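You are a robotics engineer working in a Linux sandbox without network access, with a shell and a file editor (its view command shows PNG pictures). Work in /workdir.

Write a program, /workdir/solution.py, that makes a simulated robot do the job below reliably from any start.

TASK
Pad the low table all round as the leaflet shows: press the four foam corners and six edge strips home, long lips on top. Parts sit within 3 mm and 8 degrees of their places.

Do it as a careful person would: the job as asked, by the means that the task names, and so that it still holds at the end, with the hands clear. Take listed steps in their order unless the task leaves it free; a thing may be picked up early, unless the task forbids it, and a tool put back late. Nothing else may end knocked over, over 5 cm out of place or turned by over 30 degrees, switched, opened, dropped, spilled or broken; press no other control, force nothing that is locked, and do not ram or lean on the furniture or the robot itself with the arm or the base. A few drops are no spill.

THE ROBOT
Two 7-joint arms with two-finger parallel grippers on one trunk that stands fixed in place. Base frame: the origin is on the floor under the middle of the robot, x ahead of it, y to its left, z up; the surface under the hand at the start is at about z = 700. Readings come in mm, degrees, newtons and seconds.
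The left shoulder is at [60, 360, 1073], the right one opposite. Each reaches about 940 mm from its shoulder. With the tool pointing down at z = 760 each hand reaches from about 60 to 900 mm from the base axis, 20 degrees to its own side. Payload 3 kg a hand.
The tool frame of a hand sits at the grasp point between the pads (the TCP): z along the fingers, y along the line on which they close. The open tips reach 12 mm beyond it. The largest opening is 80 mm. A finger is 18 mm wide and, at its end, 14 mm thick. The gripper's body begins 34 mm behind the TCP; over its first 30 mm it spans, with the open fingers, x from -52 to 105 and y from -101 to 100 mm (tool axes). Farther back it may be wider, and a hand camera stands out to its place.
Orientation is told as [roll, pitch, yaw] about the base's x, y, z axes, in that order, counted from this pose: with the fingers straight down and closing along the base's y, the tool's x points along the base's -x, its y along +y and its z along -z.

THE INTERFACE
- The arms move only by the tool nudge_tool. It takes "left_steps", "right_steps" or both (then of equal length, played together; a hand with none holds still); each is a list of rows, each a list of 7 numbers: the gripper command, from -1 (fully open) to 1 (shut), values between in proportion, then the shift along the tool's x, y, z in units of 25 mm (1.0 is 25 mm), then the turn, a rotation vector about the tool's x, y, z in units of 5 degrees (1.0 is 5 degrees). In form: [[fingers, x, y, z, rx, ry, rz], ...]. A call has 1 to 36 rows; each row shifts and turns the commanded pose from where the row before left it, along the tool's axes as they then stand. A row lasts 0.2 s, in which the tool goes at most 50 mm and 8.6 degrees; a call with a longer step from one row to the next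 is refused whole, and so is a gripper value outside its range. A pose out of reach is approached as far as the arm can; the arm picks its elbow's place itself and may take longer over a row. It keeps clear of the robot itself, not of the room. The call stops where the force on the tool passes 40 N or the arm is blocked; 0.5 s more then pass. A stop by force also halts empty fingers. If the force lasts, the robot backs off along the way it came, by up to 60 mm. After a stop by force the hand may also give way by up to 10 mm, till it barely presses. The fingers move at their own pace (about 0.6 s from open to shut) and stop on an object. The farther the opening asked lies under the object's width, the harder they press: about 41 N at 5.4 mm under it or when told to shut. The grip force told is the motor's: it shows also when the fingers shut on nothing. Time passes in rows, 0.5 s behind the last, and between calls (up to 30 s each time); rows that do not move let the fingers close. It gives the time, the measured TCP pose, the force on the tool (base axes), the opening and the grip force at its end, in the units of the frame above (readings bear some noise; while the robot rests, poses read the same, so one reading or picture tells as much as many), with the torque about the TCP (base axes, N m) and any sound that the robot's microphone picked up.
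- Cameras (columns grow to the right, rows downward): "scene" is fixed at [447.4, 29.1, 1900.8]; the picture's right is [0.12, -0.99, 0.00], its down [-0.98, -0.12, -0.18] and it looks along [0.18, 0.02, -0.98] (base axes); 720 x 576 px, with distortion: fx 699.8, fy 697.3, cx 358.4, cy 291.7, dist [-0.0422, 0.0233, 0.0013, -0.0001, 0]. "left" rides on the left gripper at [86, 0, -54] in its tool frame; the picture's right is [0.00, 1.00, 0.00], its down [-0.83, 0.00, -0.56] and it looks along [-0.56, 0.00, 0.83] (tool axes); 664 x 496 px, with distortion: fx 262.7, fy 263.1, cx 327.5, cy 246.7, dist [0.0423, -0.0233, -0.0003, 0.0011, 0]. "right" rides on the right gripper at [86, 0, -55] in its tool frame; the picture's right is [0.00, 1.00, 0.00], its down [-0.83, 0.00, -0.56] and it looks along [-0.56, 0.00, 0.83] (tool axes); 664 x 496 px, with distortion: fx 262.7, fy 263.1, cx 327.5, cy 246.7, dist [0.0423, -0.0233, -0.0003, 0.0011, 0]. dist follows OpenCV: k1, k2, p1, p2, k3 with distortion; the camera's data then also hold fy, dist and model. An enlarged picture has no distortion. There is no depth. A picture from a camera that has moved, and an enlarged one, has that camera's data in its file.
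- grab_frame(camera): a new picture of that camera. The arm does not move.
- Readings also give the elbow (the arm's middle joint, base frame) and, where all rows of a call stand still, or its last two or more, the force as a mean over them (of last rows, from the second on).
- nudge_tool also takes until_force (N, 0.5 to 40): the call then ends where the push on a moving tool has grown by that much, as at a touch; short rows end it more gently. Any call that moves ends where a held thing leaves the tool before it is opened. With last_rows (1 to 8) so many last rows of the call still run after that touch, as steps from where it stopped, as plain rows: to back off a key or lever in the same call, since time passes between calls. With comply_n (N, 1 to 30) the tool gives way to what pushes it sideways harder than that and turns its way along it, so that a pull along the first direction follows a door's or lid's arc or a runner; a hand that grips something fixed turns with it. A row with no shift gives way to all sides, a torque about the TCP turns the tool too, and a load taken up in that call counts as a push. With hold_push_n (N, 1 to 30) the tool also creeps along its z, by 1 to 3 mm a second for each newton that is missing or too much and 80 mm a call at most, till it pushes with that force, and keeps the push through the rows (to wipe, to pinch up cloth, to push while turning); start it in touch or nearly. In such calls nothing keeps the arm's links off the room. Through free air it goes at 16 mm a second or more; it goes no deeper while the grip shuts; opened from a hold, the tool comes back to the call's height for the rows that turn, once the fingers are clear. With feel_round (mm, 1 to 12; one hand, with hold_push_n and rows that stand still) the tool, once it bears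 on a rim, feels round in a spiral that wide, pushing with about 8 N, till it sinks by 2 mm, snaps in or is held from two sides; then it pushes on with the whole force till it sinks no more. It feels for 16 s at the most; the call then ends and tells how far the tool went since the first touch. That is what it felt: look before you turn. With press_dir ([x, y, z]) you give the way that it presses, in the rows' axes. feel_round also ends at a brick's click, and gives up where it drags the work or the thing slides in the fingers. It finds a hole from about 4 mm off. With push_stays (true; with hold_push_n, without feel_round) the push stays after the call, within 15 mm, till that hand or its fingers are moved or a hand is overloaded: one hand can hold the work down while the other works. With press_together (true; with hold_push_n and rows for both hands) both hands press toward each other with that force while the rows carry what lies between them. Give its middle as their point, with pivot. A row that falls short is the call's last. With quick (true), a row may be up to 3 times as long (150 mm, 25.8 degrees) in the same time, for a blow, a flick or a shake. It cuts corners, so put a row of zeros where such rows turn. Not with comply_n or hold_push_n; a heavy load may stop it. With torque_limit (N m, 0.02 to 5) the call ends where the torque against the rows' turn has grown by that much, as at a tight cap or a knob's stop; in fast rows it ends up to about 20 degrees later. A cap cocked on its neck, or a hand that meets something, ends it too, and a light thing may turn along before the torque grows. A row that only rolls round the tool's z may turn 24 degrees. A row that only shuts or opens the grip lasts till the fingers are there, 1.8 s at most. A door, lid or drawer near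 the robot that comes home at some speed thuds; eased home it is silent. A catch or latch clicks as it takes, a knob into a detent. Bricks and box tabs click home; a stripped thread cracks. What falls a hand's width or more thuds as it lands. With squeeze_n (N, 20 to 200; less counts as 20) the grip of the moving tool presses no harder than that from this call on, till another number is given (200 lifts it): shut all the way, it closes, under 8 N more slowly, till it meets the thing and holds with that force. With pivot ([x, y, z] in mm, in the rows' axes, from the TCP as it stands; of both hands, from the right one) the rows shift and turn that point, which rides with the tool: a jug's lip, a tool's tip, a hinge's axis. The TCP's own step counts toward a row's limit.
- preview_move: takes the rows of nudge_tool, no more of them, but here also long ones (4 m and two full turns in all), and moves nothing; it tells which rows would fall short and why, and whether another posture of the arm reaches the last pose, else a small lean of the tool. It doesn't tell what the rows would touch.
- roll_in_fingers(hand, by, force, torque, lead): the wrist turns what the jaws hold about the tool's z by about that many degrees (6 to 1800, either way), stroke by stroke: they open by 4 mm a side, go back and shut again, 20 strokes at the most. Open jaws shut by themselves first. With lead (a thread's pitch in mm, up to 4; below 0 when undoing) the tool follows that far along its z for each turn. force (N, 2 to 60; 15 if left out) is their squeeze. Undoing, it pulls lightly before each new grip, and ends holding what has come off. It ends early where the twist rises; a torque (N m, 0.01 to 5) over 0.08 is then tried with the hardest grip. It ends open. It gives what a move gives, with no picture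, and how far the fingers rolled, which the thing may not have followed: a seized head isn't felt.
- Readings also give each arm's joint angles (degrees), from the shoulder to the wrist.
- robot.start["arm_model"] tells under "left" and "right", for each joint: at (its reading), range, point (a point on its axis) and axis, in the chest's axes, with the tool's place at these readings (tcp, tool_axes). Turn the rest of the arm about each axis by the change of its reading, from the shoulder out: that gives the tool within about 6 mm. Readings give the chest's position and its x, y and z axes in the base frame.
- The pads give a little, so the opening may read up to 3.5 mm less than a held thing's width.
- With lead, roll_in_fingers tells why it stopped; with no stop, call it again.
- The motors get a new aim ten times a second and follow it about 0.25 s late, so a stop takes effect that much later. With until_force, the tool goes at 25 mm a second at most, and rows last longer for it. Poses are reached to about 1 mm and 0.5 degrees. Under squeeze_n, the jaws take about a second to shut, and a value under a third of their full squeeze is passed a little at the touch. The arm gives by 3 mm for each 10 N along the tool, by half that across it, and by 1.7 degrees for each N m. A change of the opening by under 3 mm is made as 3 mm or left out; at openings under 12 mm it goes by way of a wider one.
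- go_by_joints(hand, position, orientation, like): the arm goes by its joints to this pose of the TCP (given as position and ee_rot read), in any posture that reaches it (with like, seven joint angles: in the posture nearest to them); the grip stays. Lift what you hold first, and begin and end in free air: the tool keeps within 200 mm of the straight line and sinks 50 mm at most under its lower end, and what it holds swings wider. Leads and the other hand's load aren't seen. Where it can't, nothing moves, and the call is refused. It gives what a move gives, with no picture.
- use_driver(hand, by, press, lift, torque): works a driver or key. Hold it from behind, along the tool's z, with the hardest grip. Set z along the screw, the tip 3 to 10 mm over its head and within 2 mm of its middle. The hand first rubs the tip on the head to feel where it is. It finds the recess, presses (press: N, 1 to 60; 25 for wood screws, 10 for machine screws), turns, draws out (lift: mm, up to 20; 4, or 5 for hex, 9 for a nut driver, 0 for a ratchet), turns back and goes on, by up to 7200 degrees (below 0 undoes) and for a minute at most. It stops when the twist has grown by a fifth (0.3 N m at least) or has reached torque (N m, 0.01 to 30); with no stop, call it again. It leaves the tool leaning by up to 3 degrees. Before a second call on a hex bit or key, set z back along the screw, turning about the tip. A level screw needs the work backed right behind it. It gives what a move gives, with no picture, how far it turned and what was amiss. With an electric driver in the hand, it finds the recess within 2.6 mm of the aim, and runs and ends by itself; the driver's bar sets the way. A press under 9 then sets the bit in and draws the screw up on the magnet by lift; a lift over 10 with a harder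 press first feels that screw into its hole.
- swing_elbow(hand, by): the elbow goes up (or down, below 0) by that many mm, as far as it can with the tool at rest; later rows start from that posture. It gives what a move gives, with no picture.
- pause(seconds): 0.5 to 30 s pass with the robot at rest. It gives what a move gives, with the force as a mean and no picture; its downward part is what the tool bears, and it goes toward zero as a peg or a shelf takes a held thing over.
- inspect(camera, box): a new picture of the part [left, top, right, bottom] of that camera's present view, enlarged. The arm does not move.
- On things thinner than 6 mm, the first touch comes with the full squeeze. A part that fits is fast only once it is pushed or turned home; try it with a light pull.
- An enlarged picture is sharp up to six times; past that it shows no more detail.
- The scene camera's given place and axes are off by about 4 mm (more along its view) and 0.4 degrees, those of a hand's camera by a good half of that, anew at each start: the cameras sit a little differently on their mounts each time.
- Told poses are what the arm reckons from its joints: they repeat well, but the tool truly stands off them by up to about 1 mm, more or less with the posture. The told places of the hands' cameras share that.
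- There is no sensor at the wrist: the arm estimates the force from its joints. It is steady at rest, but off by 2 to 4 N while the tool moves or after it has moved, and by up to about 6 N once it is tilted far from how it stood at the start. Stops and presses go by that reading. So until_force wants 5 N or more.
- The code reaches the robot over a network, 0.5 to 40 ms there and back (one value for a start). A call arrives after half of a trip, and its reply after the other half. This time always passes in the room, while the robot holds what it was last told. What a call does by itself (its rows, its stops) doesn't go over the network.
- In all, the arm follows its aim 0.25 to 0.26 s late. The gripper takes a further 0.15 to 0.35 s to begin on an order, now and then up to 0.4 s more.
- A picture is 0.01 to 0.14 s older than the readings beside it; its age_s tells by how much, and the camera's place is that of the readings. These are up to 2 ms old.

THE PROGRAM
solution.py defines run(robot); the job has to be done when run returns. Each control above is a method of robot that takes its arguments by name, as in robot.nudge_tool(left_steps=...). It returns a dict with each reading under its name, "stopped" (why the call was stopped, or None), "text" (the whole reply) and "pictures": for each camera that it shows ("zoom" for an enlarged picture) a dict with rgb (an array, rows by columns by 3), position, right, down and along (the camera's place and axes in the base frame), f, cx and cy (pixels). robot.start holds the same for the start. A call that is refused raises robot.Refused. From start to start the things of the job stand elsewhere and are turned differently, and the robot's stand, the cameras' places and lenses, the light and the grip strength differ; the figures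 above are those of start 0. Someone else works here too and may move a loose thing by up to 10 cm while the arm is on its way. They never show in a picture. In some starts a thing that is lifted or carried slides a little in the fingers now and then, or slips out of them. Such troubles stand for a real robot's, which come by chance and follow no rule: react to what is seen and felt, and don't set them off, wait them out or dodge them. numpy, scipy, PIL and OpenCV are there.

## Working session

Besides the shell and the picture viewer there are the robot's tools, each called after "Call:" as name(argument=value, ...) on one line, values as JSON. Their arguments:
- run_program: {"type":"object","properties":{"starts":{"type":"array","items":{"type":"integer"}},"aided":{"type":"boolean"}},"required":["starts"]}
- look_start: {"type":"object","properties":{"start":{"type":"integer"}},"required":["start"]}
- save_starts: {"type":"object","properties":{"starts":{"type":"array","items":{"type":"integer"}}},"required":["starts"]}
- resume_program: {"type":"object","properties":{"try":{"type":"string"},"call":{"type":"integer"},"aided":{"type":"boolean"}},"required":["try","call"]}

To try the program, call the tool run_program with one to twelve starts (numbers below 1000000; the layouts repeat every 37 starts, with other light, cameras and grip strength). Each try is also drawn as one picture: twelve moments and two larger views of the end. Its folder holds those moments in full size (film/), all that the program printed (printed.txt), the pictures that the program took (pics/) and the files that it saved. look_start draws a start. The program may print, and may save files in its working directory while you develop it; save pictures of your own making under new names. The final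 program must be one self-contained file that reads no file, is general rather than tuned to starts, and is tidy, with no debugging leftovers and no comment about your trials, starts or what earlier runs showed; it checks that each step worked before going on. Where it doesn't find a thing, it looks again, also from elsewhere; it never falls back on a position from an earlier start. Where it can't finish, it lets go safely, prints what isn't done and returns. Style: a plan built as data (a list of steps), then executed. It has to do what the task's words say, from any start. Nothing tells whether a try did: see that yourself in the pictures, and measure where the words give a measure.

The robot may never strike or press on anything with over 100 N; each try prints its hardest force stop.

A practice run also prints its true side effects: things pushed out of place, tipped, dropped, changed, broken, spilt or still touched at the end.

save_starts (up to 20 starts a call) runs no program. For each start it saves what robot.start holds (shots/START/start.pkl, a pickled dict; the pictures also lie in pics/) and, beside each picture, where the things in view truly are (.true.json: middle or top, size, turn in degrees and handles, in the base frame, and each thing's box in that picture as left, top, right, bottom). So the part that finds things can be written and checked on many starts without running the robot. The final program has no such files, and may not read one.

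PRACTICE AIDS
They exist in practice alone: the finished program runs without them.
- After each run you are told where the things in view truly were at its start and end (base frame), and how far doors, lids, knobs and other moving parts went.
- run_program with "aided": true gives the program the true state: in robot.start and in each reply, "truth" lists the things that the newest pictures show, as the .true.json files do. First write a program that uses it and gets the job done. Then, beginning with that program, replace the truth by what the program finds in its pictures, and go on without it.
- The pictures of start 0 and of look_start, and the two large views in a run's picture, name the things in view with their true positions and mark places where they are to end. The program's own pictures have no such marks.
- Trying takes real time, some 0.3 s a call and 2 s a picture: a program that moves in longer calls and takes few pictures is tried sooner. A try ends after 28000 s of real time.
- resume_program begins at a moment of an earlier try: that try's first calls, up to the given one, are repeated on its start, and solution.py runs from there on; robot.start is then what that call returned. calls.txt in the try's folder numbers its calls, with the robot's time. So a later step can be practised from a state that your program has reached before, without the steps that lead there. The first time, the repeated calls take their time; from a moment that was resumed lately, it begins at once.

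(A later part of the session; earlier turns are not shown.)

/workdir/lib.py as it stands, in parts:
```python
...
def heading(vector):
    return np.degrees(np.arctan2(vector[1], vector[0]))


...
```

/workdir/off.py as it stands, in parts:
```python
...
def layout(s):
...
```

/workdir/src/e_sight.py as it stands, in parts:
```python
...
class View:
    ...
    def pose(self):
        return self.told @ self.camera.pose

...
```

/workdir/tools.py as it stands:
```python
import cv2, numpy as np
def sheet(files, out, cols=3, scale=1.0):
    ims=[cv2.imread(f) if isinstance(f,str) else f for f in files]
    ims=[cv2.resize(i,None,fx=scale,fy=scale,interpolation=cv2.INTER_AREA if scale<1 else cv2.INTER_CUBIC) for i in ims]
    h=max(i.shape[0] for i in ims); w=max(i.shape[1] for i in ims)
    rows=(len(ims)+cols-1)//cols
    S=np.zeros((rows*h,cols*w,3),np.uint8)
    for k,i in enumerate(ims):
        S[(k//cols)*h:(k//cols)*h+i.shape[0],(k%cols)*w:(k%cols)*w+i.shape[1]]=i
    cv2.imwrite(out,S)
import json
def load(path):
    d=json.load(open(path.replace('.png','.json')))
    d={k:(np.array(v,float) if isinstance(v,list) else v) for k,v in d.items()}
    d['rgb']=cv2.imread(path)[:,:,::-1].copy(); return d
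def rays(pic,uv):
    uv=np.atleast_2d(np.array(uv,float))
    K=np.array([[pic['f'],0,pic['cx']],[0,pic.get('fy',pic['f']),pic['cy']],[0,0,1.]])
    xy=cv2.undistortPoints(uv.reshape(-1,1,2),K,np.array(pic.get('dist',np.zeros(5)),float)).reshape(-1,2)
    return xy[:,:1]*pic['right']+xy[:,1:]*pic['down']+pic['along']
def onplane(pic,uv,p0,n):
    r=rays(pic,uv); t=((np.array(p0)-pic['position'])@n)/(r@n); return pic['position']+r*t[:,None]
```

View /workdir/start0/pics/000_scene.png

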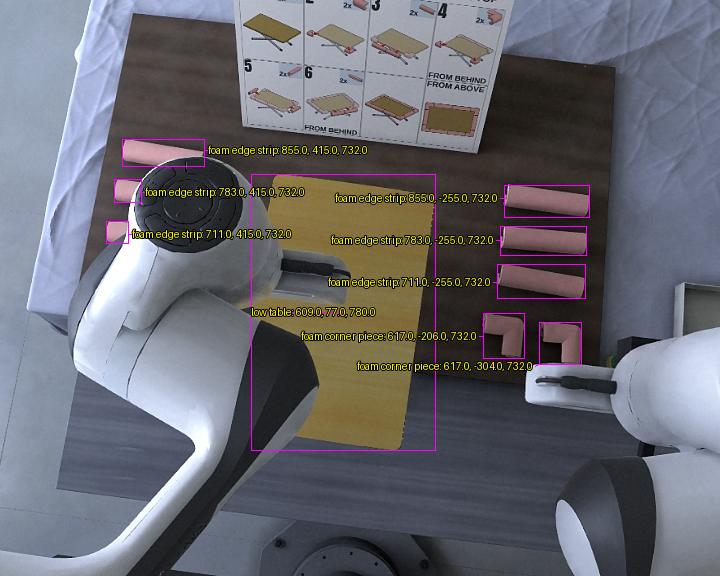

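```bash
cd /workdir; cat off.py res.py t20.py t21.py; ls runs | tail -14; nproc; free -g
```

```text
"""offline helpers"""
import json
import glob, pickle
from lib import *
from tools import sheet, load
exec(open('dev.py').read())
class FakeRobot:
    def __init__(s, start): s.start = start
def views_of(run, start=36):
    S = pickle.load(open(f'{run}/shots.pkl', 'rb'))
    files = [f for f in sorted(glob.glob(f'{run}/pics/*.png')) if 'zoom' not in f][3:]
    b = Body(FakeRobot(pickle.load(open(f'shots/{start}/start.pkl', 'rb'))))
    cams = {n: Camera() for n in ('left', 'right', 'scene')}
    for s, f in zip(S, files):
        b.reading = s['reading']; owner = {h.name: h for h in b.hands}.get(s['cam'])
        s['view'] = View(load(f), cams[s['cam']], b.hands, owner); s['hand'] = owner
    return S, b, cams
def overlay(view, things, scale=2, robot=False, box=None):
    im = cv2.resize(np.clip(view.rgb[:, :, ::-1] * 1.3, 0, 255).astype('u1'), None, fx=scale, fy=scale, interpolation=cv2.INTER_CUBIC)
    if robot:
        g = np.mgrid[0:view.size[1], 0:view.size[0]][::-1].reshape(2, -1).T
        m = np.isfinite(view.robot_depth(view.rays(g))).reshape(view.size[::-1]).astype('u1')
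        cv2.drawContours(im, [c * scale for c in cv2.findContours(m, cv2.RETR_LIST, cv2.CHAIN_APPROX_NONE)[0]], -1, (255, 255, 0), 1)
    for t in things:
        if not t.colour: continue
        pts, across = view.outline(t, things)
        if not len(pts): continue
        px = view.pixels(apply(view.frame_of(t), pts)); off, found = view.find_edges(px, across, t.colour, 3)
        for p, o, f in zip(px, off, found):
            cv2.circle(im, tuple(((p + .5) * scale * 16 - 8).astype(int)), 20, (0, 255, 0) if f and abs(o) < 1.2 else (0, 160, 255) if f else (0, 0, 255), -1, cv2.LINE_AA, 4)
    if box: im = im[box[1] * scale:box[3] * scale, box[0] * scale:box[2] * scale]
    return im
def show6(p): 
    t = untwist(p); return np.r_[t[:3], np.degrees(t[3:])]
def layout(s):
    T={}
    for f in glob.glob(f'shots/{s}/pics/*.true.json'):
        for t in json.load(open(f))['things']: T[(t['name'],tuple(t['centre']))]=t
    T=list(T.values()); tt=near(T,'table',[600,0])
    st=np.array([t['centre'] for t in T if 'strip' in t['name']]); x0=st[:,0].min(); yl=st[:,1].max()
    G=[Thing('strip',shift(x0+72*k,y,732)) for k in range(3) for y in (yl,yl-670)]
    G+=[Thing('corner',shift(x0-94,yl+dy,732)@turn('z',135)) for dy in (-60,34,-621,-719)]
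    return Thing('table',true_table(tt)),G,Body(FakeRobot(pickle.load(open(f'shots/{s}/start.pkl','rb'))))
class Rec:
    """rebuilds the room at the looks of a run"""
    def __init__(s, run):
        s.run=run; s.R={r['n']:r for r in pickle.load(open(f'{run}/rec.pkl','rb'))}
        s.b=Body(FakeRobot(next(iter(s.R.values()))['reading'])); s.room=Room(s.b); s.H={h.name:h for h in s.b.hands}
        s.F=dict(zip(s.R,sorted([f for f in glob.glob(f'{run}/pics/*.png') if 'zoom' not in f and not f.split('/')[-1].startswith('000')],key=lambda f:int(f.split('/')[-1].split('_')[0]))))
    def view(s,n):
        r=s.R[n]; s.b.reading=r['reading']; h=s.H[r['hand']]
        for k,(p,c) in r['cams'].items(): s.room.cameras[s.H[k]].pose,s.room.cameras[s.H[k]].cast=p,c
        v=View(load(s.F[n]),s.room.cameras[h],s.b.hands,h); v.n=n; return v
    def at(s,n):
        v=s.view(n); T=s.R[n]['things']; room=s.room
        room.table=Thing('table',T[0][1]) if T else None
        room.guards=[Thing(k,p,{'table':room.table,**s.H}.get(c),w) for k,p,c,w in T[2:]]
        return v
    def guard(s,p): return min(s.room.guards,key=lambda g:np.linalg.norm(g.place[:len(p),3]-p))
    def held(s): return [g for g in s.room.guards if isinstance(g.carrier,Hand)][0]
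def pinkish(v): return np.uint8(np.dstack([v.colours['pink']*0,v.colours['yellow'],v.colours['pink']])*255)
"""usage: res.py run look script  -> solution.py that restores the job's state at that look and runs script's test(job)"""
import sys, pickle, base64, subprocess, re
run, n, script = sys.argv[1], int(sys.argv[2]), sys.argv[3]
R = {r['n']: r for r in pickle.load(open(f'runs/{run}/rec.pkl', 'rb'))}
r = R[max(k for k in R if k <= n)]
first = next(iter(R.values()))['reading']
state = dict(r, reading=None, model=first['arm_model'], n=n)
def plain(x):
    import numpy as np
    if isinstance(x, np.ndarray): return ('A', x.tolist())
    if isinstance(x, np.generic): return x.item()
    if isinstance(x, dict): return {k: plain(v) for k, v in x.items()}
    if isinstance(x, (list, tuple)): return [plain(v) for v in x]
    return x
open('restore.py', 'w').write(f'''
def unplain(x):
    if isinstance(x, tuple): return np.array(x[1])
    if isinstance(x, dict): return {{k: unplain(v) for k, v in x.items()}}
    if isinstance(x, list): return [unplain(v) for v in x]
    return x
STATE = unplain({plain(state)!r})
def restored(robot):
    robot.start['arm_model'] = STATE['model']
    job = Job(robot); room = job.room; H = {{h.name: h for h in job.hands}}; T = STATE['things']; job.body.n = STATE['n']
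    JOB.append(job)
    for k, (p, c) in STATE['cams'].items(): room.cameras[H[k]].pose, room.cameras[H[k]].cast = p, c
    room.table = Thing('table', T[0][1])
    room.guards = [Thing(k, p, {{'table': room.table, **H}}.get(c), w) for k, p, c, w in T[2:]]
    for g in room.carried_by(room.table): job.filled[min(job.seats, key=lambda s: gap(s.pose, g.pose)[0])] = g
    job.home = STATE.get('home', room.table.pose)
    for h in job.hands:
        held = room.carried_by(h)
        h.asked = STATE['asked'][h.name] if 'asked' in STATE else held[0].width - 6.5 if held else h.opening
        if h.opening < 3 and h.force[2] > 8: job.holder = h; h.asked = 0
    return job
def run(robot):
    try: test(restored(robot))
    except Exception: log(traceback.format_exc()); raise
    finally: pickle.dump(REC, open('rec.pkl', 'wb'))
''')
subprocess.run(['./mk.sh', 'hook.py', 'restore.py', script])
from off import *
import sys
ims=[]; box=eval(sys.argv[1]); 
for a in sys.argv[2:]:
    run,ns=a.split(':'); r=Rec(glob.glob(f'runs/{run}')[0])
    for n in map(int,ns.split(',')):
        v=r.at(n); nxt=[k for k in r.R if k>n]
        if nxt and any(isinstance(g.carrier,Hand) for g in r.room.guards):
            T=r.R[nxt[0]]['things']
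            if any(t[2] in('left','right') for t in T): r.held().pose=[t for t in T if t[2] in('left','right')][0][1]
        ims+=[overlay(v,r.room.things,3,False,box)]
c=min(3,len(ims)) if len(ims)!=4 else 2
sheet(ims,'pics/a.png',c,1560/c/ims[0].shape[1])
import re,glob
for d in sorted(glob.glob('runs/025_*'),key=lambda s:int(s.split('start')[1])):
    L=open(d+'/log.txt').read().splitlines(); g=None; f=None; t0=None
    for l in L:
        m=re.search(r'choose (\w+).* grip (\d+)',l)
        if m: g=m.group(1)[0]+m.group(2); t0=None
        m=re.search(r'fit (\w+) (left|right) \w+ .*err (\[.*\]) dyaw (\S+) tilt (\S+)/(\d+) open (\S+) (\S+)N',l)
        if m:
            f=m.groups(); t0=t0 or f[5]
        m=re.search(r'rest_on_top dz (\S+)',l)
        if m: dz=m.group(1)
        m=re.search(r'push_home (\w+) .*curve (.*)',l)
        if m:
            c=[x.split('/')[0].split(':') for x in m.group(2).split()]; c=[(float(a),float(b)) for a,b in c]
            at=lambda d:max([b for a,b in c if a<=d],default=0)
            print(d.split('start')[1],f[0][0],g,m.group(1)[0],'err',re.sub(r' +',' ',f[2]),f[3],'tilt',t0,f[5],f[7]+'N','dz',dz,'F@-12,-9,-5,end',at(-12),at(-9),at(-5),c[-1])
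023_start36
024_start22
025_start1
025_start10
025_start11
025_start13
025_start14
025_start3
025_start4
025_start5
025_start6
025_start7
025_start8
025_start9
2
               total        used        free      shared  buff/cache   available
Mem:               3           0           3           0           0           3
Swap:              0           0           0
```

```bash
cd /workdir; python3 t21.py | cut -c1-170; python3 - <<'E'
from off import *
for s in range(37):
    t,G,b=layout(s); print(s, np.round(t.pose[:3,3]), round(heading(t.pose[:,0])), round(np.degrees(np.arccos(t.pose[2,2]))), end=' | ' if s%3!=2 else '\n')
E
```

```text
1 c l0 F err [-1.9 1.1 -0.9] -0.5 tilt 88 88 36.0N dz -0.74 F@-12,-9,-5,end 14.0 15.0 22.0 (6.0, 21.0)
1 c l0 T err [-2.5 1.3 -0.9] 0.4 tilt 88 88 35.9N dz -0.67 F@-12,-9,-5,end 0 12.0 14.0 (2.0, 16.0)
1 c r10 T err [ 0.8 -0.2 1. ] -0.5 tilt 93 94 36.0N dz 0.18 F@-12,-9,-5,end 9.0 10.0 17.0 (2.0, 13.0)
3 c r7 T err [-1.4 -1.3 0.7] -0.1 tilt 89 88 24.3N dz -1.13 F@-12,-9,-5,end 0 2.0 4.0 (-2.0, 7.0)
3 c l3 T err [-1.7 0.7 1.1] 0.6 tilt 93 92 24.0N dz -1.09 F@-12,-9,-5,end 0 3.0 4.0 (-0.0, 10.0)
3 s r13 T err [-0.5 -0.5 1.9] -0.3 tilt 89 90 24.0N dz -0.41 F@-12,-9,-5,end 0 4.0 4.0 (-1.0, 11.0)
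3 s r13 T err [-0.5 -0.3 2.6] 0.1 tilt 90 91 24.3N dz -0.58 F@-12,-9,-5,end 5.0 6.0 8.0 (-2.0, 9.0)
3 c l5 T err [1.6 0.1 1. ] 1.1 tilt 88 89 23.7N dz -1.58 F@-12,-9,-5,end 4.0 11.0 11.0 (1.0, 8.0)
3 c r4 T err [-1. 0.7 0.3] 0.1 tilt 93 92 23.7N dz -1.37 F@-12,-9,-5,end 0 3.0 3.0 (-2.0, 7.0)
3 s l2 T err [-0.2 -1. 3.8] -0.3 tilt 85 85 22.3N dz 0.94 F@-12,-9,-5,end 0 6.0 6.0 (-0.0, 10.0)
3 s r11 T err [-0.8 0.7 1.8] 0.1 tilt 93 94 24.3N dz -1.15 F@-12,-9,-5,end 0 2.0 2.0 (0.0, 4.0)
4 c r7 T err [-0.3 -1.8 1. ] 0.0 tilt 89 88 44.5N dz 0.76 F@-12,-9,-5,end 0 1.0 2.0 (-1.0, 2.0)
4 c r10 T err [ 1.5 -0.6 -0.2] -0.6 tilt 91 94 44.9N dz -0.38 F@-12,-9,-5,end 0 10.0 12.0 (1.0, 6.0)
4 s r13 F err [-0.5 -1. 3.5] -0.3 tilt 93 99 29.0N dz 1.68 F@-12,-9,-5,end 11.0 12.0 14.0 (-1.0, 24.0)
4 s r13 F err [-1.2 -0.5 3.5] 0.4 tilt 93 104 25.5N dz 0.72 F@-12,-9,-5,end 13.0 13.0 26.0 (-3.0, 28.0)
4 s r13 F err [-1.1 -0.5 4.1] 0.1 tilt 93 106 24.7N dz 0.63 F@-12,-9,-5,end 12.0 12.0 25.0 (-4.0, 28.0)
5 c l4 T err [-1. 0.7 1.7] -0.1 tilt 85 85 25.2N dz -0.8 F@-12,-9,-5,end 0 5.0 5.0 (-1.0, 7.0)
5 c r7 T err [-1.8 -1. 1.4] 0.1 tilt 86 86 24.7N dz 0.71 F@-12,-9,-5,end 0 6.0 6.0 (-2.0, 4.0)
5 s l2 T err [0.5 0.5 3.2] 0.0 tilt 85 86 24.4N dz -0.68 F@-12,-9,-5,end 0 5.0 7.0 (-0.0, 10.0)
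5 s r3 T err [-0.6 -0.8 3. ] -0.4 tilt 84 83 23.2N dz 0.22 F@-12,-9,-5,end 0 2.0 2.0 (-1.0, 3.0)
6 c r7 T err [-0.6 -1. -0.6] 0.2 tilt 89 89 24.3N dz 0.86 F@-12,-9,-5,end 0 11.0 11.0 (-1.0, 1.0)
6 c r10 T err [ 0.8 -0.3 0.4] -0.5 tilt 96 95 24.1N dz -1.47 F@-12,-9,-5,end 10.0 14.0 14.0 (1.0, 6.0)
6 s r13 F err [-1.7 -0.7 3.8] -0.1 tilt 94 102 21.3N dz -1.01 F@-12,-9,-5,end 8.0 12.0 23.0 (-3.0, 27.0)
6 s r13 F err [-1.5 -0.6 4. ] 0.1 tilt 94 105 17.3N dz -1.33 F@-12,-9,-5,end 8.0 8.0 27.0 (-4.0, 28.0)
6 s r13 F err [-1.8 -0.5 4.2] -0.3 tilt 94 114 13.6N dz 2.54 F@-12,-9,-5,end 13.0 14.0 28.0 (-5.0, 28.0)
6 s r13 F err [-2.5 0.2 4.4] 0.2 tilt 94 114 12.5N dz 3.1 F@-12,-9,-5,end 11.0 11.0 27.0 (-4.0, 29.0)
7 c r6 T err [-0. -0.9 0.4] -1.0 tilt 90 90 33.8N dz -1.16 F@-12,-9,-5,end 7.0 15.0 15.0 (2.0, 8.0)
7 c r3 T err [-2.2 0.4 0.7] -0.1 tilt 94 92 34.4N dz -0.43 F@-12,-9,-5,end 3.0 3.0 6.0 (-1.0, 8.0)
7 s r13 T err [-1.7 1.2 2.6] -0.4 tilt 90 92 33.8N dz -1.15 F@-12,-9,-5,end 0 4.0 7.0 (-0.0, 10.0)
8 c r10 T err [ 0.2 -1.2 0.1] -0.7 tilt 94 96 41.7N dz -2.69 F@-12,-9,-5,end 5.0 12.0 14.0 (1.0, 18.0)
8 c l3 T err [0.2 0.1 0.4] 0.2 tilt 95 93 39.7N dz -0.26 F@-12,-9,-5,end 10.0 10.0 10.0 (-0.0, 3.0)
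8 s l3 T err [ 0.4 -0.4 2.9] 0.4 tilt 97 95 40.4N dz 0.09 F@-12,-9,-5,end 0 4.0 7.0 (0.0, 7.0)
9 c r3 T err [-1. -0.8 0.7] -0.2 tilt 89 88 24.6N dz -0.45 F@-12,-9,-5,end 0 3.0 4.0 (-0.0, 7.0)
9 c r6 F err [ 2. -2.2 0.4] -0.2 tilt 92 94 24.7N dz -2.85 F@-12,-9,-5,end 13.0 13.0 13.0 (3.0, 5.0)
9 c r6 F err [ 1.6 -0.9 0.7] -0.6 tilt 92 94 24.6N dz -0.53 F@-12,-9,-5,end 11.0 20.0 26.0 (1.0, 20.0)
9 c r6 T err [ 1.8 -1.1 0.5] -0.6 tilt 92 94 25.1N dz -2.33 F@-12,-9,-5,end 6.0 14.0 15.0 (3.0, 16.0)
9 s r13 F err [-1.2 -0.9 4.5] 0.4 tilt 94 99 15.8N dz 1.06 F@-12,-9,-5,end 0 7.0 16.0 (3.0, 27.0)
10 c l0 T err [0.7 0.5 1.2] -0.5 tilt 88 88 27.0N dz 0.08 F@-12,-9,-5,end 0 2.0 3.0 (-1.0, 8.0)
10 c r6 F err [ 2. -0.6 0.2] -0.5 tilt 94 94 26.8N dz -2.42 F@-12,-9,-5,end 8.0 11.0 15.0 (5.0, 9.0)
10 c r6 F err [2.2 0.1 0.7] -2.2 tilt 94 96 27.2N dz -2.36 F@-12,-9,-5,end 9.0 14.0 14.0 (5.0, 16.0)
10 c r6 F err [1.3 0.5 0.7] -0.7 tilt 94 95 27.0N dz -0.84 F@-12,-9,-5,end 9.0 9.0 9.0 (6.0, 14.0)
10 c r6 F err [1.4 0.1 0.9] -1.1 tilt 94 94 26.4N dz -0.94 F@-12,-9,-5,end 0 13.0 16.0 (9.0, 17.0)
11 c r3 T err [-2.1 -0.9 0.4] -0.2 tilt 88 88 34.9N dz -0.48 F@-12,-9,-5,end 0 0 2.0 (-2.0, 5.0)
11 c r6 T err [ 1.2 -1.3 0.1] -0.6 tilt 93 94 35.5N dz -0.49 F@-12,-9,-5,end 0 5.0 10.0 (0.0, 9.0)
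11 s r13 F err [-2.7 0.4 4.6] -0.2 tilt 93 101 20.4N dz 0.85 F@-12,-9,-5,end 13.0 13.0 26.0 (-4.0, 27.0)
11 s r13 F err [-2.1 -0.1 4.1] 0.3 tilt 93 106 20.7N dz 0.55 F@-12,-9,-5,end 0 -9.0 6.0 (7.0, -15.0)
11 s r11 T err [-1.3 0.9 3.1] 0.6 tilt 90 93 23.6N dz 1.19 F@-12,-9,-5,end 12.0 12.0 12.0 (-2.0, 9.0)
11 s r13 T err [-0.9 -0.2 2.5] 0.4 tilt 89 91 23.7N dz -0.21 F@-12,-9,-5,end 0 6.0 6.0 (-2.0, 9.0)
11 c l5 T err [ 0.6 1.2 -0. ] 1.1 tilt 89 90 34.4N dz -1.5 F@-12,-9,-5,end 6.0 11.0 13.0 (2.0, 9.0)
13 c r3 T err [-1.1 -1.5 1.4] -0.6 tilt 88 89 34.0N dz -0.81 F@-12,-9,-5,end 0 3.0 4.0 (-1.0, 9.0)
13 c r6 T err [ 0.6 -0.7 0.8] -0.6 tilt 94 94 34.4N dz -1.8 F@-12,-9,-5,end 4.0 13.0 16.0 (3.0, 8.0)
13 s r13 T err [-0.4 0.1 3.3] 0.2 tilt 90 92 31.3N dz 0.92 F@-12,-9,-5,end 0 3.0 3.0 (-1.0, 10.0)
13 s r13 T err [-0.3 -0.1 2.9] 0.3 tilt 89 90 33.6N dz 0.46 F@-12,-9,-5,end 0 1.0 3.0 (-2.0, 5.0)
13 c l4 T err [0. 0.5 1.5] 0.0 tilt 88 88 34.2N dz -0.79 F@-12,-9,-5,end 0 5.0 5.0 (-1.0, 6.0)
13 c l9 T err [0.6 0.7 0.7] 0.2 tilt 91 92 34.4N dz -4.24 F@-12,-9,-5,end 6.0 6.0 6.0 (2.0, 9.0)
14 c l4 F err [-1.1 0.4 0.4] -0.3 tilt 87 85 27.3N dz 1.21 F@-12,-9,-5,end 8.0 18.0 25.0 (4.0, 4.0)
14 c l4 F err [-1.6 1.1 0.1] 0.1 tilt 87 85 27.2N dz 0.78 F@-12,-9,-5,end 0 17.0 21.0 (6.0, 5.0)
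14 c l4 T err [-1.6 0.3 1.1] 0.1 tilt 87 86 27.3N dz 1.24 F@-12,-9,-5,end 0 15.0 17.0 (1.0, 11.0)
14 c r6 F err [-0.8 -0.2 0.7] -1.3 tilt 88 87 26.9N dz -2.87 F@-12,-9,-5,end 26.0 26.0 26.0 (-5.0, 3.0)
14 c r6 F err [-0.1 -0.1 0.1] -0.9 tilt 88 87 26.7N dz -2.06 F@-12,-9,-5,end 20.0 20.0 20.0 (-5.0, 8.0)
14 c r6 F err [-0.6 -0.1 -0.1] -1.2 tilt 88 88 27.3N dz -2.3 F@-12,-9,-5,end 9.0 15.0 15.0 (1.0, 19.0)
0 [609.  77. 847.] -1 0 | 1 [583.  67. 849.] 8 0 | 2 [678.  41. 855.] 91 0<stdin>:3: RuntimeWarning: invalid value encountered in arccos
Traceback (most recent call last):
  File "<stdin>", line 3, in <module>
ValueError: cannot convert float NaN to integer
```

```bash
cd /workdir; cat dev.py; cut -c1-230 runs/025_start10/log.txt | tail -62
```

```text
# ---- dev helpers
import pickle
np.set_printoptions(precision=1, suppress=True, linewidth=200)
LOG = None
def log(*a):
    global LOG
    LOG = LOG or open('log.txt', 'w')
    print(*[np.round(x, 2) if isinstance(x, (float, np.floating)) else x for x in a], file=LOG, flush=True)
def near(truth, name, p):
    c = [t for t in truth if name in t['name']]
    return min(c, key=lambda t: np.linalg.norm(np.array(t['centre'][:len(p)]) - p)) if c else None
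def brief(t): return None if t is None else (t['centre'], t.get('yaw'), t.get('tilt'))
def true_part(t):
    a = t['yaw'] + 90 if 'corner' in t['name'] else (t['yaw'] + 180) % 180 - 90
    return shift(*t['centre']) @ turn('z', a)
def true_table(t): return shift(*t['centre']) @ turn('z', t['yaw']) @ shift(z=67.2)
def xgrasp(kind, tau, flip, w, h, leg=1):
    G = turn('y', -tau) @ turn('z', -90 * flip) @ FINGERS_DOWN
    c = turn('y', -tau)[:3, 0]; z = G[:3, 2]
    mid = np.array([0, 0, 5.]); k = (h - (mid[2] + w / 2 * c[2])) / z[2]
    G = shift(*(mid + (k - 12) * z)) @ G
    if kind == 'strip': return G
    return shift(-37.7) @ turn('z', 45 * leg) @ shift(33, -20 * leg) @ G
SHOTS = []
def shot(b, hand, tag, **more):
    pic = b.call('grab_frame', camera=hand.name if hasattr(hand, 'name') else hand)['pictures']
    r = b.reading
    SHOTS.append(dict(tag=tag, cam=list(pic)[0], reading={k: v for k, v in r.items() if k != 'pictures'}, **more))
    pickle.dump(SHOTS, open('shots.pkl', 'wb'))
    return list(pic.values())[0]
def stop(b): return (b.reading['stopped'] or '')[:60], b.sounds[-2:]
def xtravel(hand, goal, cruise=980, other=None):
    for way in routes(hand, goal, cruise):
        J = follow(hand.arm, way, hand.joints)
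        if J is None: continue
        o = hand.body.other(hand)
        if room_between(hand.arm, J, o.arm, o.joints).min() < 12: continue
        if not hand.body.play({hand: way}): raise Trouble(hand.body.reading['stopped'])
        return
    raise Trouble('no route')
def xhome(hand):
    xtravel(hand, shift(480, 420 * hand.arm.side, 1080) @ turn('z', -65 * hand.arm.side) @ FINGERS_DOWN)
def xhold(holder, pusher, T, seat, poses):
    J, c = pusher.arm.reach(poses)
    cand = []
    for x in (-120, -80, -40, 0, 40, 80, 120):
        for yaw in range(0, 360, 30):
            for lean in (0, 12, 24):
                p = apply(T, (x, 0, 5.8))
                cand.append((shift(*p) @ turn('z', yaw) @ turn('y', lean) @ FINGERS_DOWN @ shift(z=-12), abs(np.cross(p - seat[:3, 3], seat[:3, 0])[2]), lean))
    H, ch = holder.arm.reach([c[0] for c in cand])
    room = room_between(holder.arm, H, pusher.arm, J)
    cost = ch + np.array([(c[1] / 40) ** 2 + (c[2] / 30) ** 2 for c in cand]) + (np.maximum(60 - room, 0) / 30) ** 2
    k = np.argmin(cost); log('hold', apply(inverse(T), cand[k][0][:3, 3]), 'off', cand[k][1], 'lean', cand[k][2], 'room', room[k])
    return cand[k][0]
def xpress(holder, H, force=28):
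    holder.asked = 0
    xtravel(holder, raised(H, 40)); holder.go(raised(H, 12)); f0 = holder.force
    holder.go(raised(H, -20), step=5, until_force=8)
    for _ in range(4):
        missing = force - (holder.force - f0)[2]
        if missing < 3: break
        holder.go(raised(holder.pose, -missing * 0.25), step=3)
    log('held', holder.force - f0, holder.pose[:3, 3], H[:3, 3])
def xrel(b, kind, seat_in_table):
    tb = near(b.reading['truth'], 'table', [600, 0]); T = true_table(tb); S = T @ seat_in_table
    t = near(b.reading['truth'], kind, S[:3, 3])
    return apply(inverse(S), t['centre']), t['yaw'], t['tilt'], 'T', brief(tb)
def zoom(b, hand, P, half=60):
    cam = hand.pose @ shift(86, 0, -54) @ turn('y', -34) @ turn('z', 90)
    q = apply(inverse(cam), P); u, v = 329 + 262 * q[0] / q[2], 247 + 262 * q[1] / q[2]
    u = np.clip(u, half, 664 - half); v = np.clip(v, half * .75, 496 - half * .75)
    b.call('inspect', camera=hand.name, box=[int(u - half), int(v - half * .75), int(u + half), int(v + half * .75)])

ARM_MODEL = {'left': {'at': [6.41, -5.38, 4.72, 115.33, 0.48, 70.02, 10.96], 'range': [[-164.0, 164.0], [-99.0, 99.0], [-164.0, 164.0], [6.0, 174.0], [-164.0, 164.0], [-33.0, 179.0], [-209.0, 119.0]], 'point': [[60.0, 360.0, 0.0], [60.0, 360.0, 0.0], [30.6, 363.3, 314.6], [111.2, 347.4, 322.3], [493.0, 272.9, 268.7], [493.0, 272.9, 268.7], [579.4, 256.1, 161.7]], 'axis': [[0.0, 0.0, -1.0], [0.1116, 0.9938, 0.0], [0.0931, -0.0105, -0.9956], [0.1927, 0.9812, 0.0077], [-0.9227, 0.1785, 0.3416], [0.1899, 0.9818, -0.0002], [0.0, 0.0002, 1.0]], 'slides': [0.0, 0.0, 0.0, 0.0, 0.0, 0.0, 0.0], 'tcp': [579.4, 256.1, 61.7], 'tool_axes': [[-1.0, -0.0002, 0.0], [-0.0002, 1.0, -0.0002], [0.0, -0.0002, -1.0]]}, 'right': {'at': [1.54, -5.35, 2.44, 117.15, 0.15, 68.14, 3.88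], 'range': [[-164.0, 164.0], [-99.0, 99.0], [-164.0, 164.0], [6.0, 174.0], [-164.0, 164.0], [-33.0, 179.0], [-209.0, 119.0]], 'point': [[60.0, -360.0, 0.0], [60.0, -360.0, 0.0], [30.5, -360.8, 314.6], [112.5, -355.1, 322.3], [498.8, -328.6, 256.3], [498.8, -328.6, 256.3], [586.7, -322.7, 149.4]], 'axis': [[0.0, 0.0, 1.0], [-0.0268, 0.9996, 0.0], [-0.0932, -0.0025, 0.9956], [-0.0692, 0.9976, -0.004], [0.9264, 0.0627, -0.3714], [-0.0682, 0.9977, -0.0016], [0.0011, -0.0015, -1.0]], 'slides': [0.0, 0.0, 0.0, 0.0, 0.0, 0.0, 0.0], 'tcp': [586.8, -322.9, 49.4], 'tool_axes': [[-1.0, -0.0005, -0.0011], [-0.0005, 1.0, -0.0015], [0.0011, -0.0015, -1.0]]}}
def looking(eye, yaw, pitch):
    return shift(*eye) @ turn('z', yaw) @ turn('y', pitch) @ FINGERS_DOWN @ shift(-86, 0, 54)
  #176 rest_on_top dz -2.42 [-0.2  0.7  2.4]
    #177 stopped in row 4 (right hand): the force on the tool changed by as much as was asked; the commanded pose now l [] [-8.6, -0.6, 27.3] [-1.7, 0.3, 1.5]
  #197 push_home False past 4.63 F -9.7 [-5.6 -8.2  6.1] hold [-4.6  1.1 26.9] curve -22:0 -20:2 -18:2 -17:0 -17:3 -15:4 -14:4 -12:4 -12:8 -12:8 -10:10/-0.4 -9:11/-0.5 -8:12/-0.4 -8:15/-0.4 -4:9 -2:7 -1:9 1:9/-0.3 3:7 4:9 5:9/-0.4
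  TROUBLE in pad the corner has not snapped on
#198 t=321 recover
    #199 stopped in row 2 (left hand): the force on the tool passed its limit at 54 N (the readings are from after the  [] [-1.1, -0.1, 2.1] [-1.0, 2.5, 0.5]
#203 t=326 pad the other corner of the first long side
  #206 fit table None ok 0.89 178 moved [ 2.6  1.3  0.7  0.7 -0.2 -0.6] err [0.3 0.7 1.9] dyaw -0.3 tilt 3.5/3 
    #208 stopped in row 16 (left hand): the force on the tool changed by as much as was asked; the commanded pose now l [] [-3.0, 0.8, 2.2] [-1.9, 0.4, 0.5]
  #209 hold_table [-13.    2.7  27.9] [44.5 64.9 15.6]
  #211 fit corner right ok 0.95 98 moved [-0.  -0.2 -1.3  2.6  1.5  0.9] err [ 2.3 -0.6 -1.1] dyaw -0.9 tilt 0.6/92 open 66.0 27.1N
  #211 fit table None ok 0.84 192 moved [-0.8  0.8 -0.2 -0.8  0.   0. ] err [-0.5  0.6  1.7] dyaw -0.2 tilt 3.4/3 
  #213 fit corner right ok 0.95 100 moved [ 0.2  0.4  0.3  0.1  0.2 -0.2] err [ 1.9 -0.7 -0.2] dyaw -0.5 tilt 3.4/93 open 66.0 27.3N
  #213 fit table None ok 0.87 284 moved [-0.  -0.2  0.1  0.   0.   0. ] err [-0.6  0.4  1.8] dyaw -0.2 tilt 3.4/3 
  #219 fit corner right ok 0.96 100 moved [-0.2  0.3  0.4  0.   0.3 -0.1] err [ 2.   0.  -0.5] dyaw -0.7 tilt 2.9/94 open 66.0 27.5N
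  #219 fit table None ok 0.87 340 moved [-0.  -0.   0.1 -0.   0.  -0. ] err [-0.6  0.5  1.8] dyaw -0.2 tilt 3.4/3 
  #225 fit corner right ok 0.92 93 moved [-0.7  0.9 -1.4  2.7 -0.2  0. ] err [0.6 0.2 1.1] dyaw -1.4 tilt 2.6/96 open 65.0 27.0N
  #225 fit table None ok 0.87 416 moved [-0.  -0.1 -0.   0.   0.1  0. ] err [-0.6  0.5  1.7] dyaw -0.2 tilt 3.3/3 
  #230 fit corner right ok 0.94 96 moved [ 0.8 -0.3 -0.5 -0.5 -1.1 -0.6] err [2.2 0.1 0.7] dyaw -2.2 tilt 4.3/96 open 65.0 27.2N
  #230 fit table None ok 0.87 479 moved [ 0.1  0.  -0.2  0.   0.1  0. ] err [-0.6  0.6  1.6] dyaw -0.2 tilt 3.3/3 
  #234 rest_on_top dz -2.36 [ 1.  -0.1  2. ]
    #235 stopped in row 5 (right hand): the force on the tool changed by as much as was asked; the commanded pose now l [] [-10.9, 0.1, 27.1] [-1.7, 0.3, 2.7]
  #255 push_home False past 4.93 F -16.31 [-12.7 -11.7  13. ] hold [-2.8  2.6 24.5] curve -19:0 -19:2 -18:5 -16:4 -15:4 -13:5 -13:9 -12:8 -11:10/-0.3 -10:11/-0.4 -9:14/-0.5 -6:7 -5:10/-0.3 -4:10/-0.3 -3:11/-0.2 -3:12/-0.1 -1:12/-0
  TROUBLE in pad the corner has not snapped on
#256 t=376 recover
    #257 stopped in row 2 (left hand): the force on the tool passed its limit at 61 N (the readings are from after the  [] [-2.8, 0.3, -0.4] [-1.0, 0.4, 0.3]
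#261 t=380 pad the other corner of the first long side
  #264 fit table None ok 0.89 176 moved [ 4.1  1.9  0.   0.6 -0.2 -0.7] err [0.3 1.8 1.8] dyaw 0.1 tilt 3.4/3 
    #266 stopped in row 16 (left hand): the force on the tool changed by as much as was asked; the commanded pose now l [] [-1.4, 1.6, 0.7] [0.0, 0.5, -0.7]
  #267 hold_table [-11.9   2.5  28. ] [44.8 64.3 15.8]
  #269 fit corner right ok 0.91 90 moved [-0.7 -0.3 -0.2  1.7  1.8  1. ] err [ 2.3 -0.8 -0.4] dyaw -1.2 tilt 1.0/92 open 65.3 27.0N
  #269 fit table None ok 0.85 210 moved [-1.2  0.7 -0.2 -0.6  0.1  0. ] err [-1.   1.7  1.5] dyaw 0.1 tilt 3.3/3 
  #271 fit corner right ok 0.86 86 moved [-0.1  0.3  0.4  0.5  0.8 -0.3] err [ 1.4 -0.1  0.1] dyaw -1.0 tilt 2.3/94 open 65.3 27.1N
  #271 fit table None ok 0.86 301 moved [-0.   0.1 -0.2  0.   0.1  0. ] err [-1.1  1.8  1.4] dyaw 0.2 tilt 3.3/3 
  #277 fit corner right ok 0.90 93 moved [-0.1  0.4  0.  -0.4 -0.1 -0.4] err [1.2 0.2 0.8] dyaw -1.5 tilt 3.3/94 open 65.3 26.9N
  #277 fit table None ok 0.88 378 moved [ 0.2  0.3 -0.6  0.1  0.2  0.1] err [-1.   2.1  0.9] dyaw 0.2 tilt 3.2/3 
  #283 fit corner right ok 0.96 100 moved [-0.3  0.   0.3  0.1  0.4  0.4] err [1.4 0.  0.5] dyaw -1.5 tilt 2.9/95 open 65.3 26.6N
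  #283 fit table None ok 0.86 439 moved [ 0.2  0.3 -0.7  0.1  0.2  0.1] err [-1.   2.2  0.9] dyaw 0.2 tilt 3.1/3 
  #289 fit corner right ok 0.93 97 moved [-0.1 -0.2  0.3  0.   0.1  0.2] err [1.3 0.5 0.7] dyaw -0.7 tilt 3.0/95 open 65.3 27.0N
  #289 fit table None ok 0.85 495 moved [ 0.1  0.2 -0.5  0.1  0.2  0.1] err [-1.1  2.   1. ] dyaw 0.3 tilt 3.1/3 
  #291 rest_on_top dz -0.84 [-0.9 -0.7  1.8]
  #306 push_home False past 6.36 F -13.66 [-10.6  -9.3   0.3] hold [-2.4  4.  26.9] curve -12:9 -10:9/-0.4 -9:9/-0.4 -6:5 -5:5 -4:7 -3:9/0.0 -2:9 -0:11/0.1 2:17/-0.1 3:6 4:12/-0.1 4:13/-0.1 5:15/-0.2 6:14/-0.2
  TROUBLE in pad the corner has not snapped on
#307 t=426 recover
#312 t=431 pad the other corner of the first long side
  #315 fit table None ok 0.90 182 moved [ 3.5  1.   0.5  0.5 -0.3 -0.8] err [0.2 1.  1.6] dyaw -0.6 tilt 3.4/3 
    #317 stopped in row 15 (left hand): the force on the tool changed by as much as was asked; the commanded pose now l [] [-3.3, 0.5, 2.0] [-1.2, 1.2, 0.1]
  #318 hold_table [-13.7   2.3  27.1] [44.8 64.7 16.1]
  #320 fit corner right ok 0.90 88 moved [ 0.6  0.  -1.9  2.6  1.6  0.4] err [ 2.  -0.5  0.3] dyaw -1.4 tilt 0.6/92 open 65.3 27.2N
  #320 fit table None ok 0.86 209 moved [-1.6  0.3  0.2 -0.5  0.2  0.1] err [-1.6  0.7  1.8] dyaw -0.4 tilt 3.2/3 
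  #322 fit corner right ok 0.84 80 moved [-0.8  0.1  0.3  0.2  0.7  0.1] err [ 1.5 -0.3  0.5] dyaw -1.3 tilt 2.5/94 open 65.3 27.2N
  #322 fit table None ok 0.86 328 moved [ 0.4  0.8 -1.   0.   0.1  0. ] err [-1.3  1.5  0.8] dyaw -0.4 tilt 3.1/3 
  #328 fit corner right ok 0.87 88 moved [ 0.   0.4  0.2  0.1 -0.  -0.2] err [ 1.5 -0.5  0.7] dyaw -0.8 tilt 3.2/94 open 65.3 27.2N
  #328 fit table None ok 0.87 429 moved [ 0.5  0.9 -1.3  0.1  0.2  0. ] err [-1.3  1.7  0.5] dyaw -0.4 tilt 3.1/3 
  #334 fit corner right ok 0.90 90 moved [-0.3 -0.  -0.1  0.3  0.2 -0.1] err [ 0.8 -0.1  0.7] dyaw -1.4 tilt 2.4/94 open 65.3 26.7N
  #334 fit table None ok 0.86 522 moved [ 0.6  0.9 -1.4  0.1  0.2  0.1] err [-1.2  1.8  0.4] dyaw -0.4 tilt 3.0/3 
  #340 fit corner right ok 0.87 84 moved [ 0.1  0.2 -0.1 -0.3  0.2  0.1] err [1.4 0.1 0.9] dyaw -1.1 tilt 3.1/94 open 65.3 26.4N
  #340 fit table None ok 0.87 621 moved [ 0.7  0.9 -1.5  0.2  0.2  0. ] err [-1.2  1.8  0.3] dyaw -0.4 tilt 3.0/3 
  #342 rest_on_top dz -0.94 [-2.  -1.1  2. ]
  #358 push_home False past 8.89 F -16.21 [-13.9 -10.5  10.1] hold [ 0.1  4.  26. ] curve -11:9/-0.4 -10:13/-0.5 -9:13/-0.4 -8:12/-0.3 -7:16/-0.4 -6:15/-0.4 -5:16/-0.4 -2:15/-0.2 -1:13/-0.0 0:15/-0.3 1:13/0.1 3:14/0.3 4:15/0.2 5:1
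    #359 stopped in row 7 (left hand): the force on the tool passed its limit at 40 N (the readings are from after the  [] [-2.4, -2.2, 1.6] [-1.8, 1.2, -0.4]
  TROUBLE in pad the corner has not snapped on
```

```bash
cd /workdir; python3 - <<'E'
from off import *
for s in range(37):
    t,G,b=layout(s); print(s, np.round(t.pose[:3,3]), round(heading(t.pose[:,0])), G[0].pose[:2,3], end=' | ' if s%3!=2 else '\n')
E
cat t12.py; grep -h "hold_table\|choose" runs/025_start3/log.txt | cut -c1-120 | head -40; python3 -c "
import json,glob
for t in json.load(open(glob.glob('shots/3/pics/*scene*.true.json')[0]))['things']: print(t)"
```

```text
0 [609.  77. 847.] -1 [711. 415.] | 1 [583.  67. 849.] 8 [661. 365.] | 2 [678.  41. 855.] 91 [661. 365.]
3 [652.  85. 847.] -175 [761. 365.] | 4 [546.  28. 847.] 170 [661. 365.] | 5 [660.  80. 855.] -90 [661. 415.]
6 [560. -14. 847.] 4 [661. 315.] | 7 [609. -53. 847.] -18 [711. 315.] | 8 [607. -32. 854.] 94 [711. 315.]
9 [617.  47. 855.] -173 [661. 365.] | 10 [650. 153. 847.] -8 [761. 515.] | 11 [557.  68. 847.] -173 [661. 365.]
12 [605. 126. 854.] -9 [661. 465.] | 13 [577.  43. 847.] 171 [661. 365.] | 14 [710. -20. 855.] -90 [711. 315.]
15 [637. -66. 847.] -180 [711. 315.] | 16 [560.  87. 847.] -16 [661. 415.] | 17 [637.  66. 847.] -171 [761. 465.]
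18 [594.  46. 854.] 14 [661. 415.] | 19 [556.  26. 847.] 160 [661. 365.] | 20 [688.  24. 855.] 98 [761. 365.]
21 [606.   1. 847.] 179 [711. 315.] | 22 [547.  56. 847.] 18 [661. 365.] | 23 [660.  30. 855.] -90 [661. 365.]
24 [652.  20. 855.] -168 [711. 315.] | 25 [661.  76. 855.] 150 [711. 415.] | 26 [532. 159. 847.] -179 [661. 415.]
27 [626. 193. 847.] -5 [711. 465.] | 28 [570.  72. 848.] 85 [711. 415.] | 29 [608. 128. 855.] -92 [661. 465.]
30 [669. 262. 855.] -179 [711. 515.] | 31 [655. 149. 855.] -168 [711. 465.] | 32 [692. 174. 855.] -11 [711. 515.]
33 [629. -70. 855.] 174 [661. 315.] | 34 [668.  37. 855.] -3 [661. 415.] | 35 [710.  80. 855.] -90 [711. 415.]
36 [710.  80. 855.] -90 [711. 415.] | from off import *
import time,sys
for s in map(int,sys.argv[1:]):
    tb,G,b=layout(s); t0=time.time(); seats=leaflet(); p0=tb.pose
    tb.pose=best_work_place(b.hands,seats,G,tb); t1=time.time()
    out=[]
    for k,seat in enumerate(seats):
        legs=Thing('legs',shift(),tb)
        P={(h,g):rate_pick(h,g,[tb,legs]) for h in b.hands for g in G}; Pn={(h,g):rate_pick(h,g,[tb,legs]+G) for h in b.hands for g in G if g.kind==seat.kind}
        c,h,g,grip=share_out(b.hands,seats[k:],G,tb,lambda se,h,g:(Pn if se is seat else P)[h,g])[0]
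        if c>100: out.append('FAIL'); break
        G.remove(g)
        work=[seat.at(tb,o,u)@grip.pose for o,u in((0,0),(40,0),(40,80))]
        ch=Holds(b.other(h),tb).rate(seat,h,h.arm.reach(work)[0]).max(0).min()
        out.append(f'{h.name[0]}{c:.1f}/{ch:.1f}')
    print(s,p0[:2,3],round(heading(p0[:,0])),'move',round((tb.pose-p0)[0,3]),round(wrap(heading(tb.pose[:,0])-heading(p0[:,0]))),' '.join(out),round(t1-t0),round(time.time()-t1),flush=True)
  #24 choose right [ 667.1 -257.3  732.6] grip 7
  #31 hold_table [-11.2   4.4  27.7] [-45.9  65.3  16.6]
  #50 hold_table [-8.7  4.2 25.9] [-44.3  65.9  16.7]
  #84 choose left [666.7 400.9 732.1] grip 3
  #93 hold_table [-8.9 -7.8 27.2] [44.2 65.8 17.4]
  #110 choose left [666.3 398.8 730.6] grip 3
  #117 hold_table [-9.2 -8.2 26.7] [44.1 65.1 17.7]
  #137 hold_table [-9.5 -8.1 27.1] [44.9 65.7 17.8]
  #173 choose right [ 761.  -305.9  731.4] grip 2
  #182 hold_table [-10.8   2.3  27.2] [44.5 65.  18.4]
  #194 choose right [ 746.6 -244.2  731.4] grip 13
  #201 hold_table [-8.1 -1.1 28.1] [44.9 64.8 18.4]
  #210 hold_table [-7.3 -1.2 26. ] [45.  64.8 18.4]
  #238 choose right [ 833.4 -305.3  731. ] grip 13
  #247 hold_table [-10.1  -0.9  26.7] [-45.5  64.5  17.6]
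  #260 hold_table [-10.6  -1.2  27.4] [-45.4  64.4  17.6]
  #296 choose left [668.3 304.6 730.8] grip 5
  #305 hold_table [-5.8 -9.8 25.9] [-45.4 -65.3  17.5]
  #317 hold_table [-0.6 -4.3 27.5] [-44.4 -63.6  17.3]
  #349 choose right [ 666.6 -354.8  729.1] grip 4
  #358 hold_table [-13.6   6.6  27.5] [ 45.3 -65.2  17. ]
  #379 hold_table [-9.1  4.5 27.6] [ 45.1 -64.3  17.6]
  #413 choose left [832.4 365.  733.8] grip 2
  #422 hold_table [-2.6 -7.5 25.3] [-119.5    0.1   18.8]
  #434 hold_table [-3.  -8.1 27.9] [-119.5    0.1   18.8]
  #470 choose right [ 906.  -305.6  730.6] grip 11
  #479 hold_table [-12.9   5.2  26.9] [119.5  -0.2  16.5]
  #501 hold_table [-10.8   6.5  27.1] [119.    0.3  16.6]
  #537 choose left [904.7 364.6 732.6] grip 10
  #546 hold_table [-4.5 -6.5 26. ] [ 44.8 -65.   19. ]
  #557 hold_table [-5.  -7.2 28.6] [ 45.  -64.8  19. ]
  #582 hold_table [-4.9 -5.9 25.9] [ 44.9 -65.   19. ]
  #612 hold_table [-6.7 -6.6 28. ] [ 45.6 -64.8  19.1]
{'name': 'low table', 'centre': [652.0, 85.0, 780.0], 'size': [384.0, 243.0, 146.0], 'yaw': -175.0, 'tilt': 3, 'foot_top_z': [697.0, 864.0], 'box': [159, 143, 416, 411]}
{'name': 'foam corner piece', 'centre': [668.0, 305.0, 732.0], 'size': [93.0, 34.0, 66.0], 'yaw': 41.0, 'tilt': 90, 'foot_top_z': [715.0, 749.0], 'box': [205, 188, 233, 222]}
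{'name': 'foam corner piece', 'centre': [667.0, -256.0, 732.0], 'size': [93.0, 34.0, 66.0], 'yaw': 44.0, 'tilt': 90, 'foot_top_z': [715.0, 749.0], 'box': [429, 377, 466, 429]}
{'name': 'foam corner piece', 'centre': [667.0, -354.0, 732.0], 'size': [93.0, 34.0, 66.0], 'yaw': 47.0, 'tilt': 90, 'foot_top_z': [715.0, 749.0], 'box': [472, 414, 510, 467]}
{'name': 'foam corner piece', 'centre': [666.0, 399.0, 732.0], 'size': [93.0, 34.0, 66.0], 'yaw': 50.0, 'tilt': 90, 'foot_top_z': [715.0, 749.0]}
{'name': 'foam edge strip', 'centre': [761.0, 365.0, 732.0], 'size': [139.0, 34.0, 34.0], 'yaw': -88.0, 'tilt': 90, 'foot_top_z': [715.0, 749.0], 'box': [193, 126, 258, 184]}
{'name': 'foam edge strip', 'centre': [761.0, -305.0, 732.0], 'size': [139.0, 34.0, 34.0], 'yaw': -93.0, 'tilt': 90, 'foot_top_z': [715.0, 749.0], 'box': [466, 345, 540, 415]}
{'name': 'foam edge strip', 'centre': [833.0, 365.0, 732.0], 'size': [139.0, 34.0, 34.0], 'yaw': -91.0, 'tilt': 90, 'foot_top_z': [715.0, 749.0], 'box': [220, 100, 282, 159]}
{'name': 'foam edge strip', 'centre': [833.0, -305.0, 732.0], 'size': [139.0, 34.0, 34.0], 'yaw': -88.0, 'tilt': 90, 'foot_top_z': [715.0, 749.0], 'box': [488, 317, 566, 381]}
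{'name': 'foam edge strip', 'centre': [905.0, 364.0, 732.0], 'size': [139.0, 34.0, 34.0], 'yaw': -93.0, 'tilt': 90, 'foot_top_z': [715.0, 749.0], 'box': [245, 75, 307, 135]}
{'name': 'foam edge strip', 'centre': [905.0, -305.0, 732.0], 'size': [139.0, 34.0, 34.0], 'yaw': -91.0, 'tilt': 90, 'foot_top_z': [715.0, 749.0], 'box': [513, 287, 589, 352]}
```

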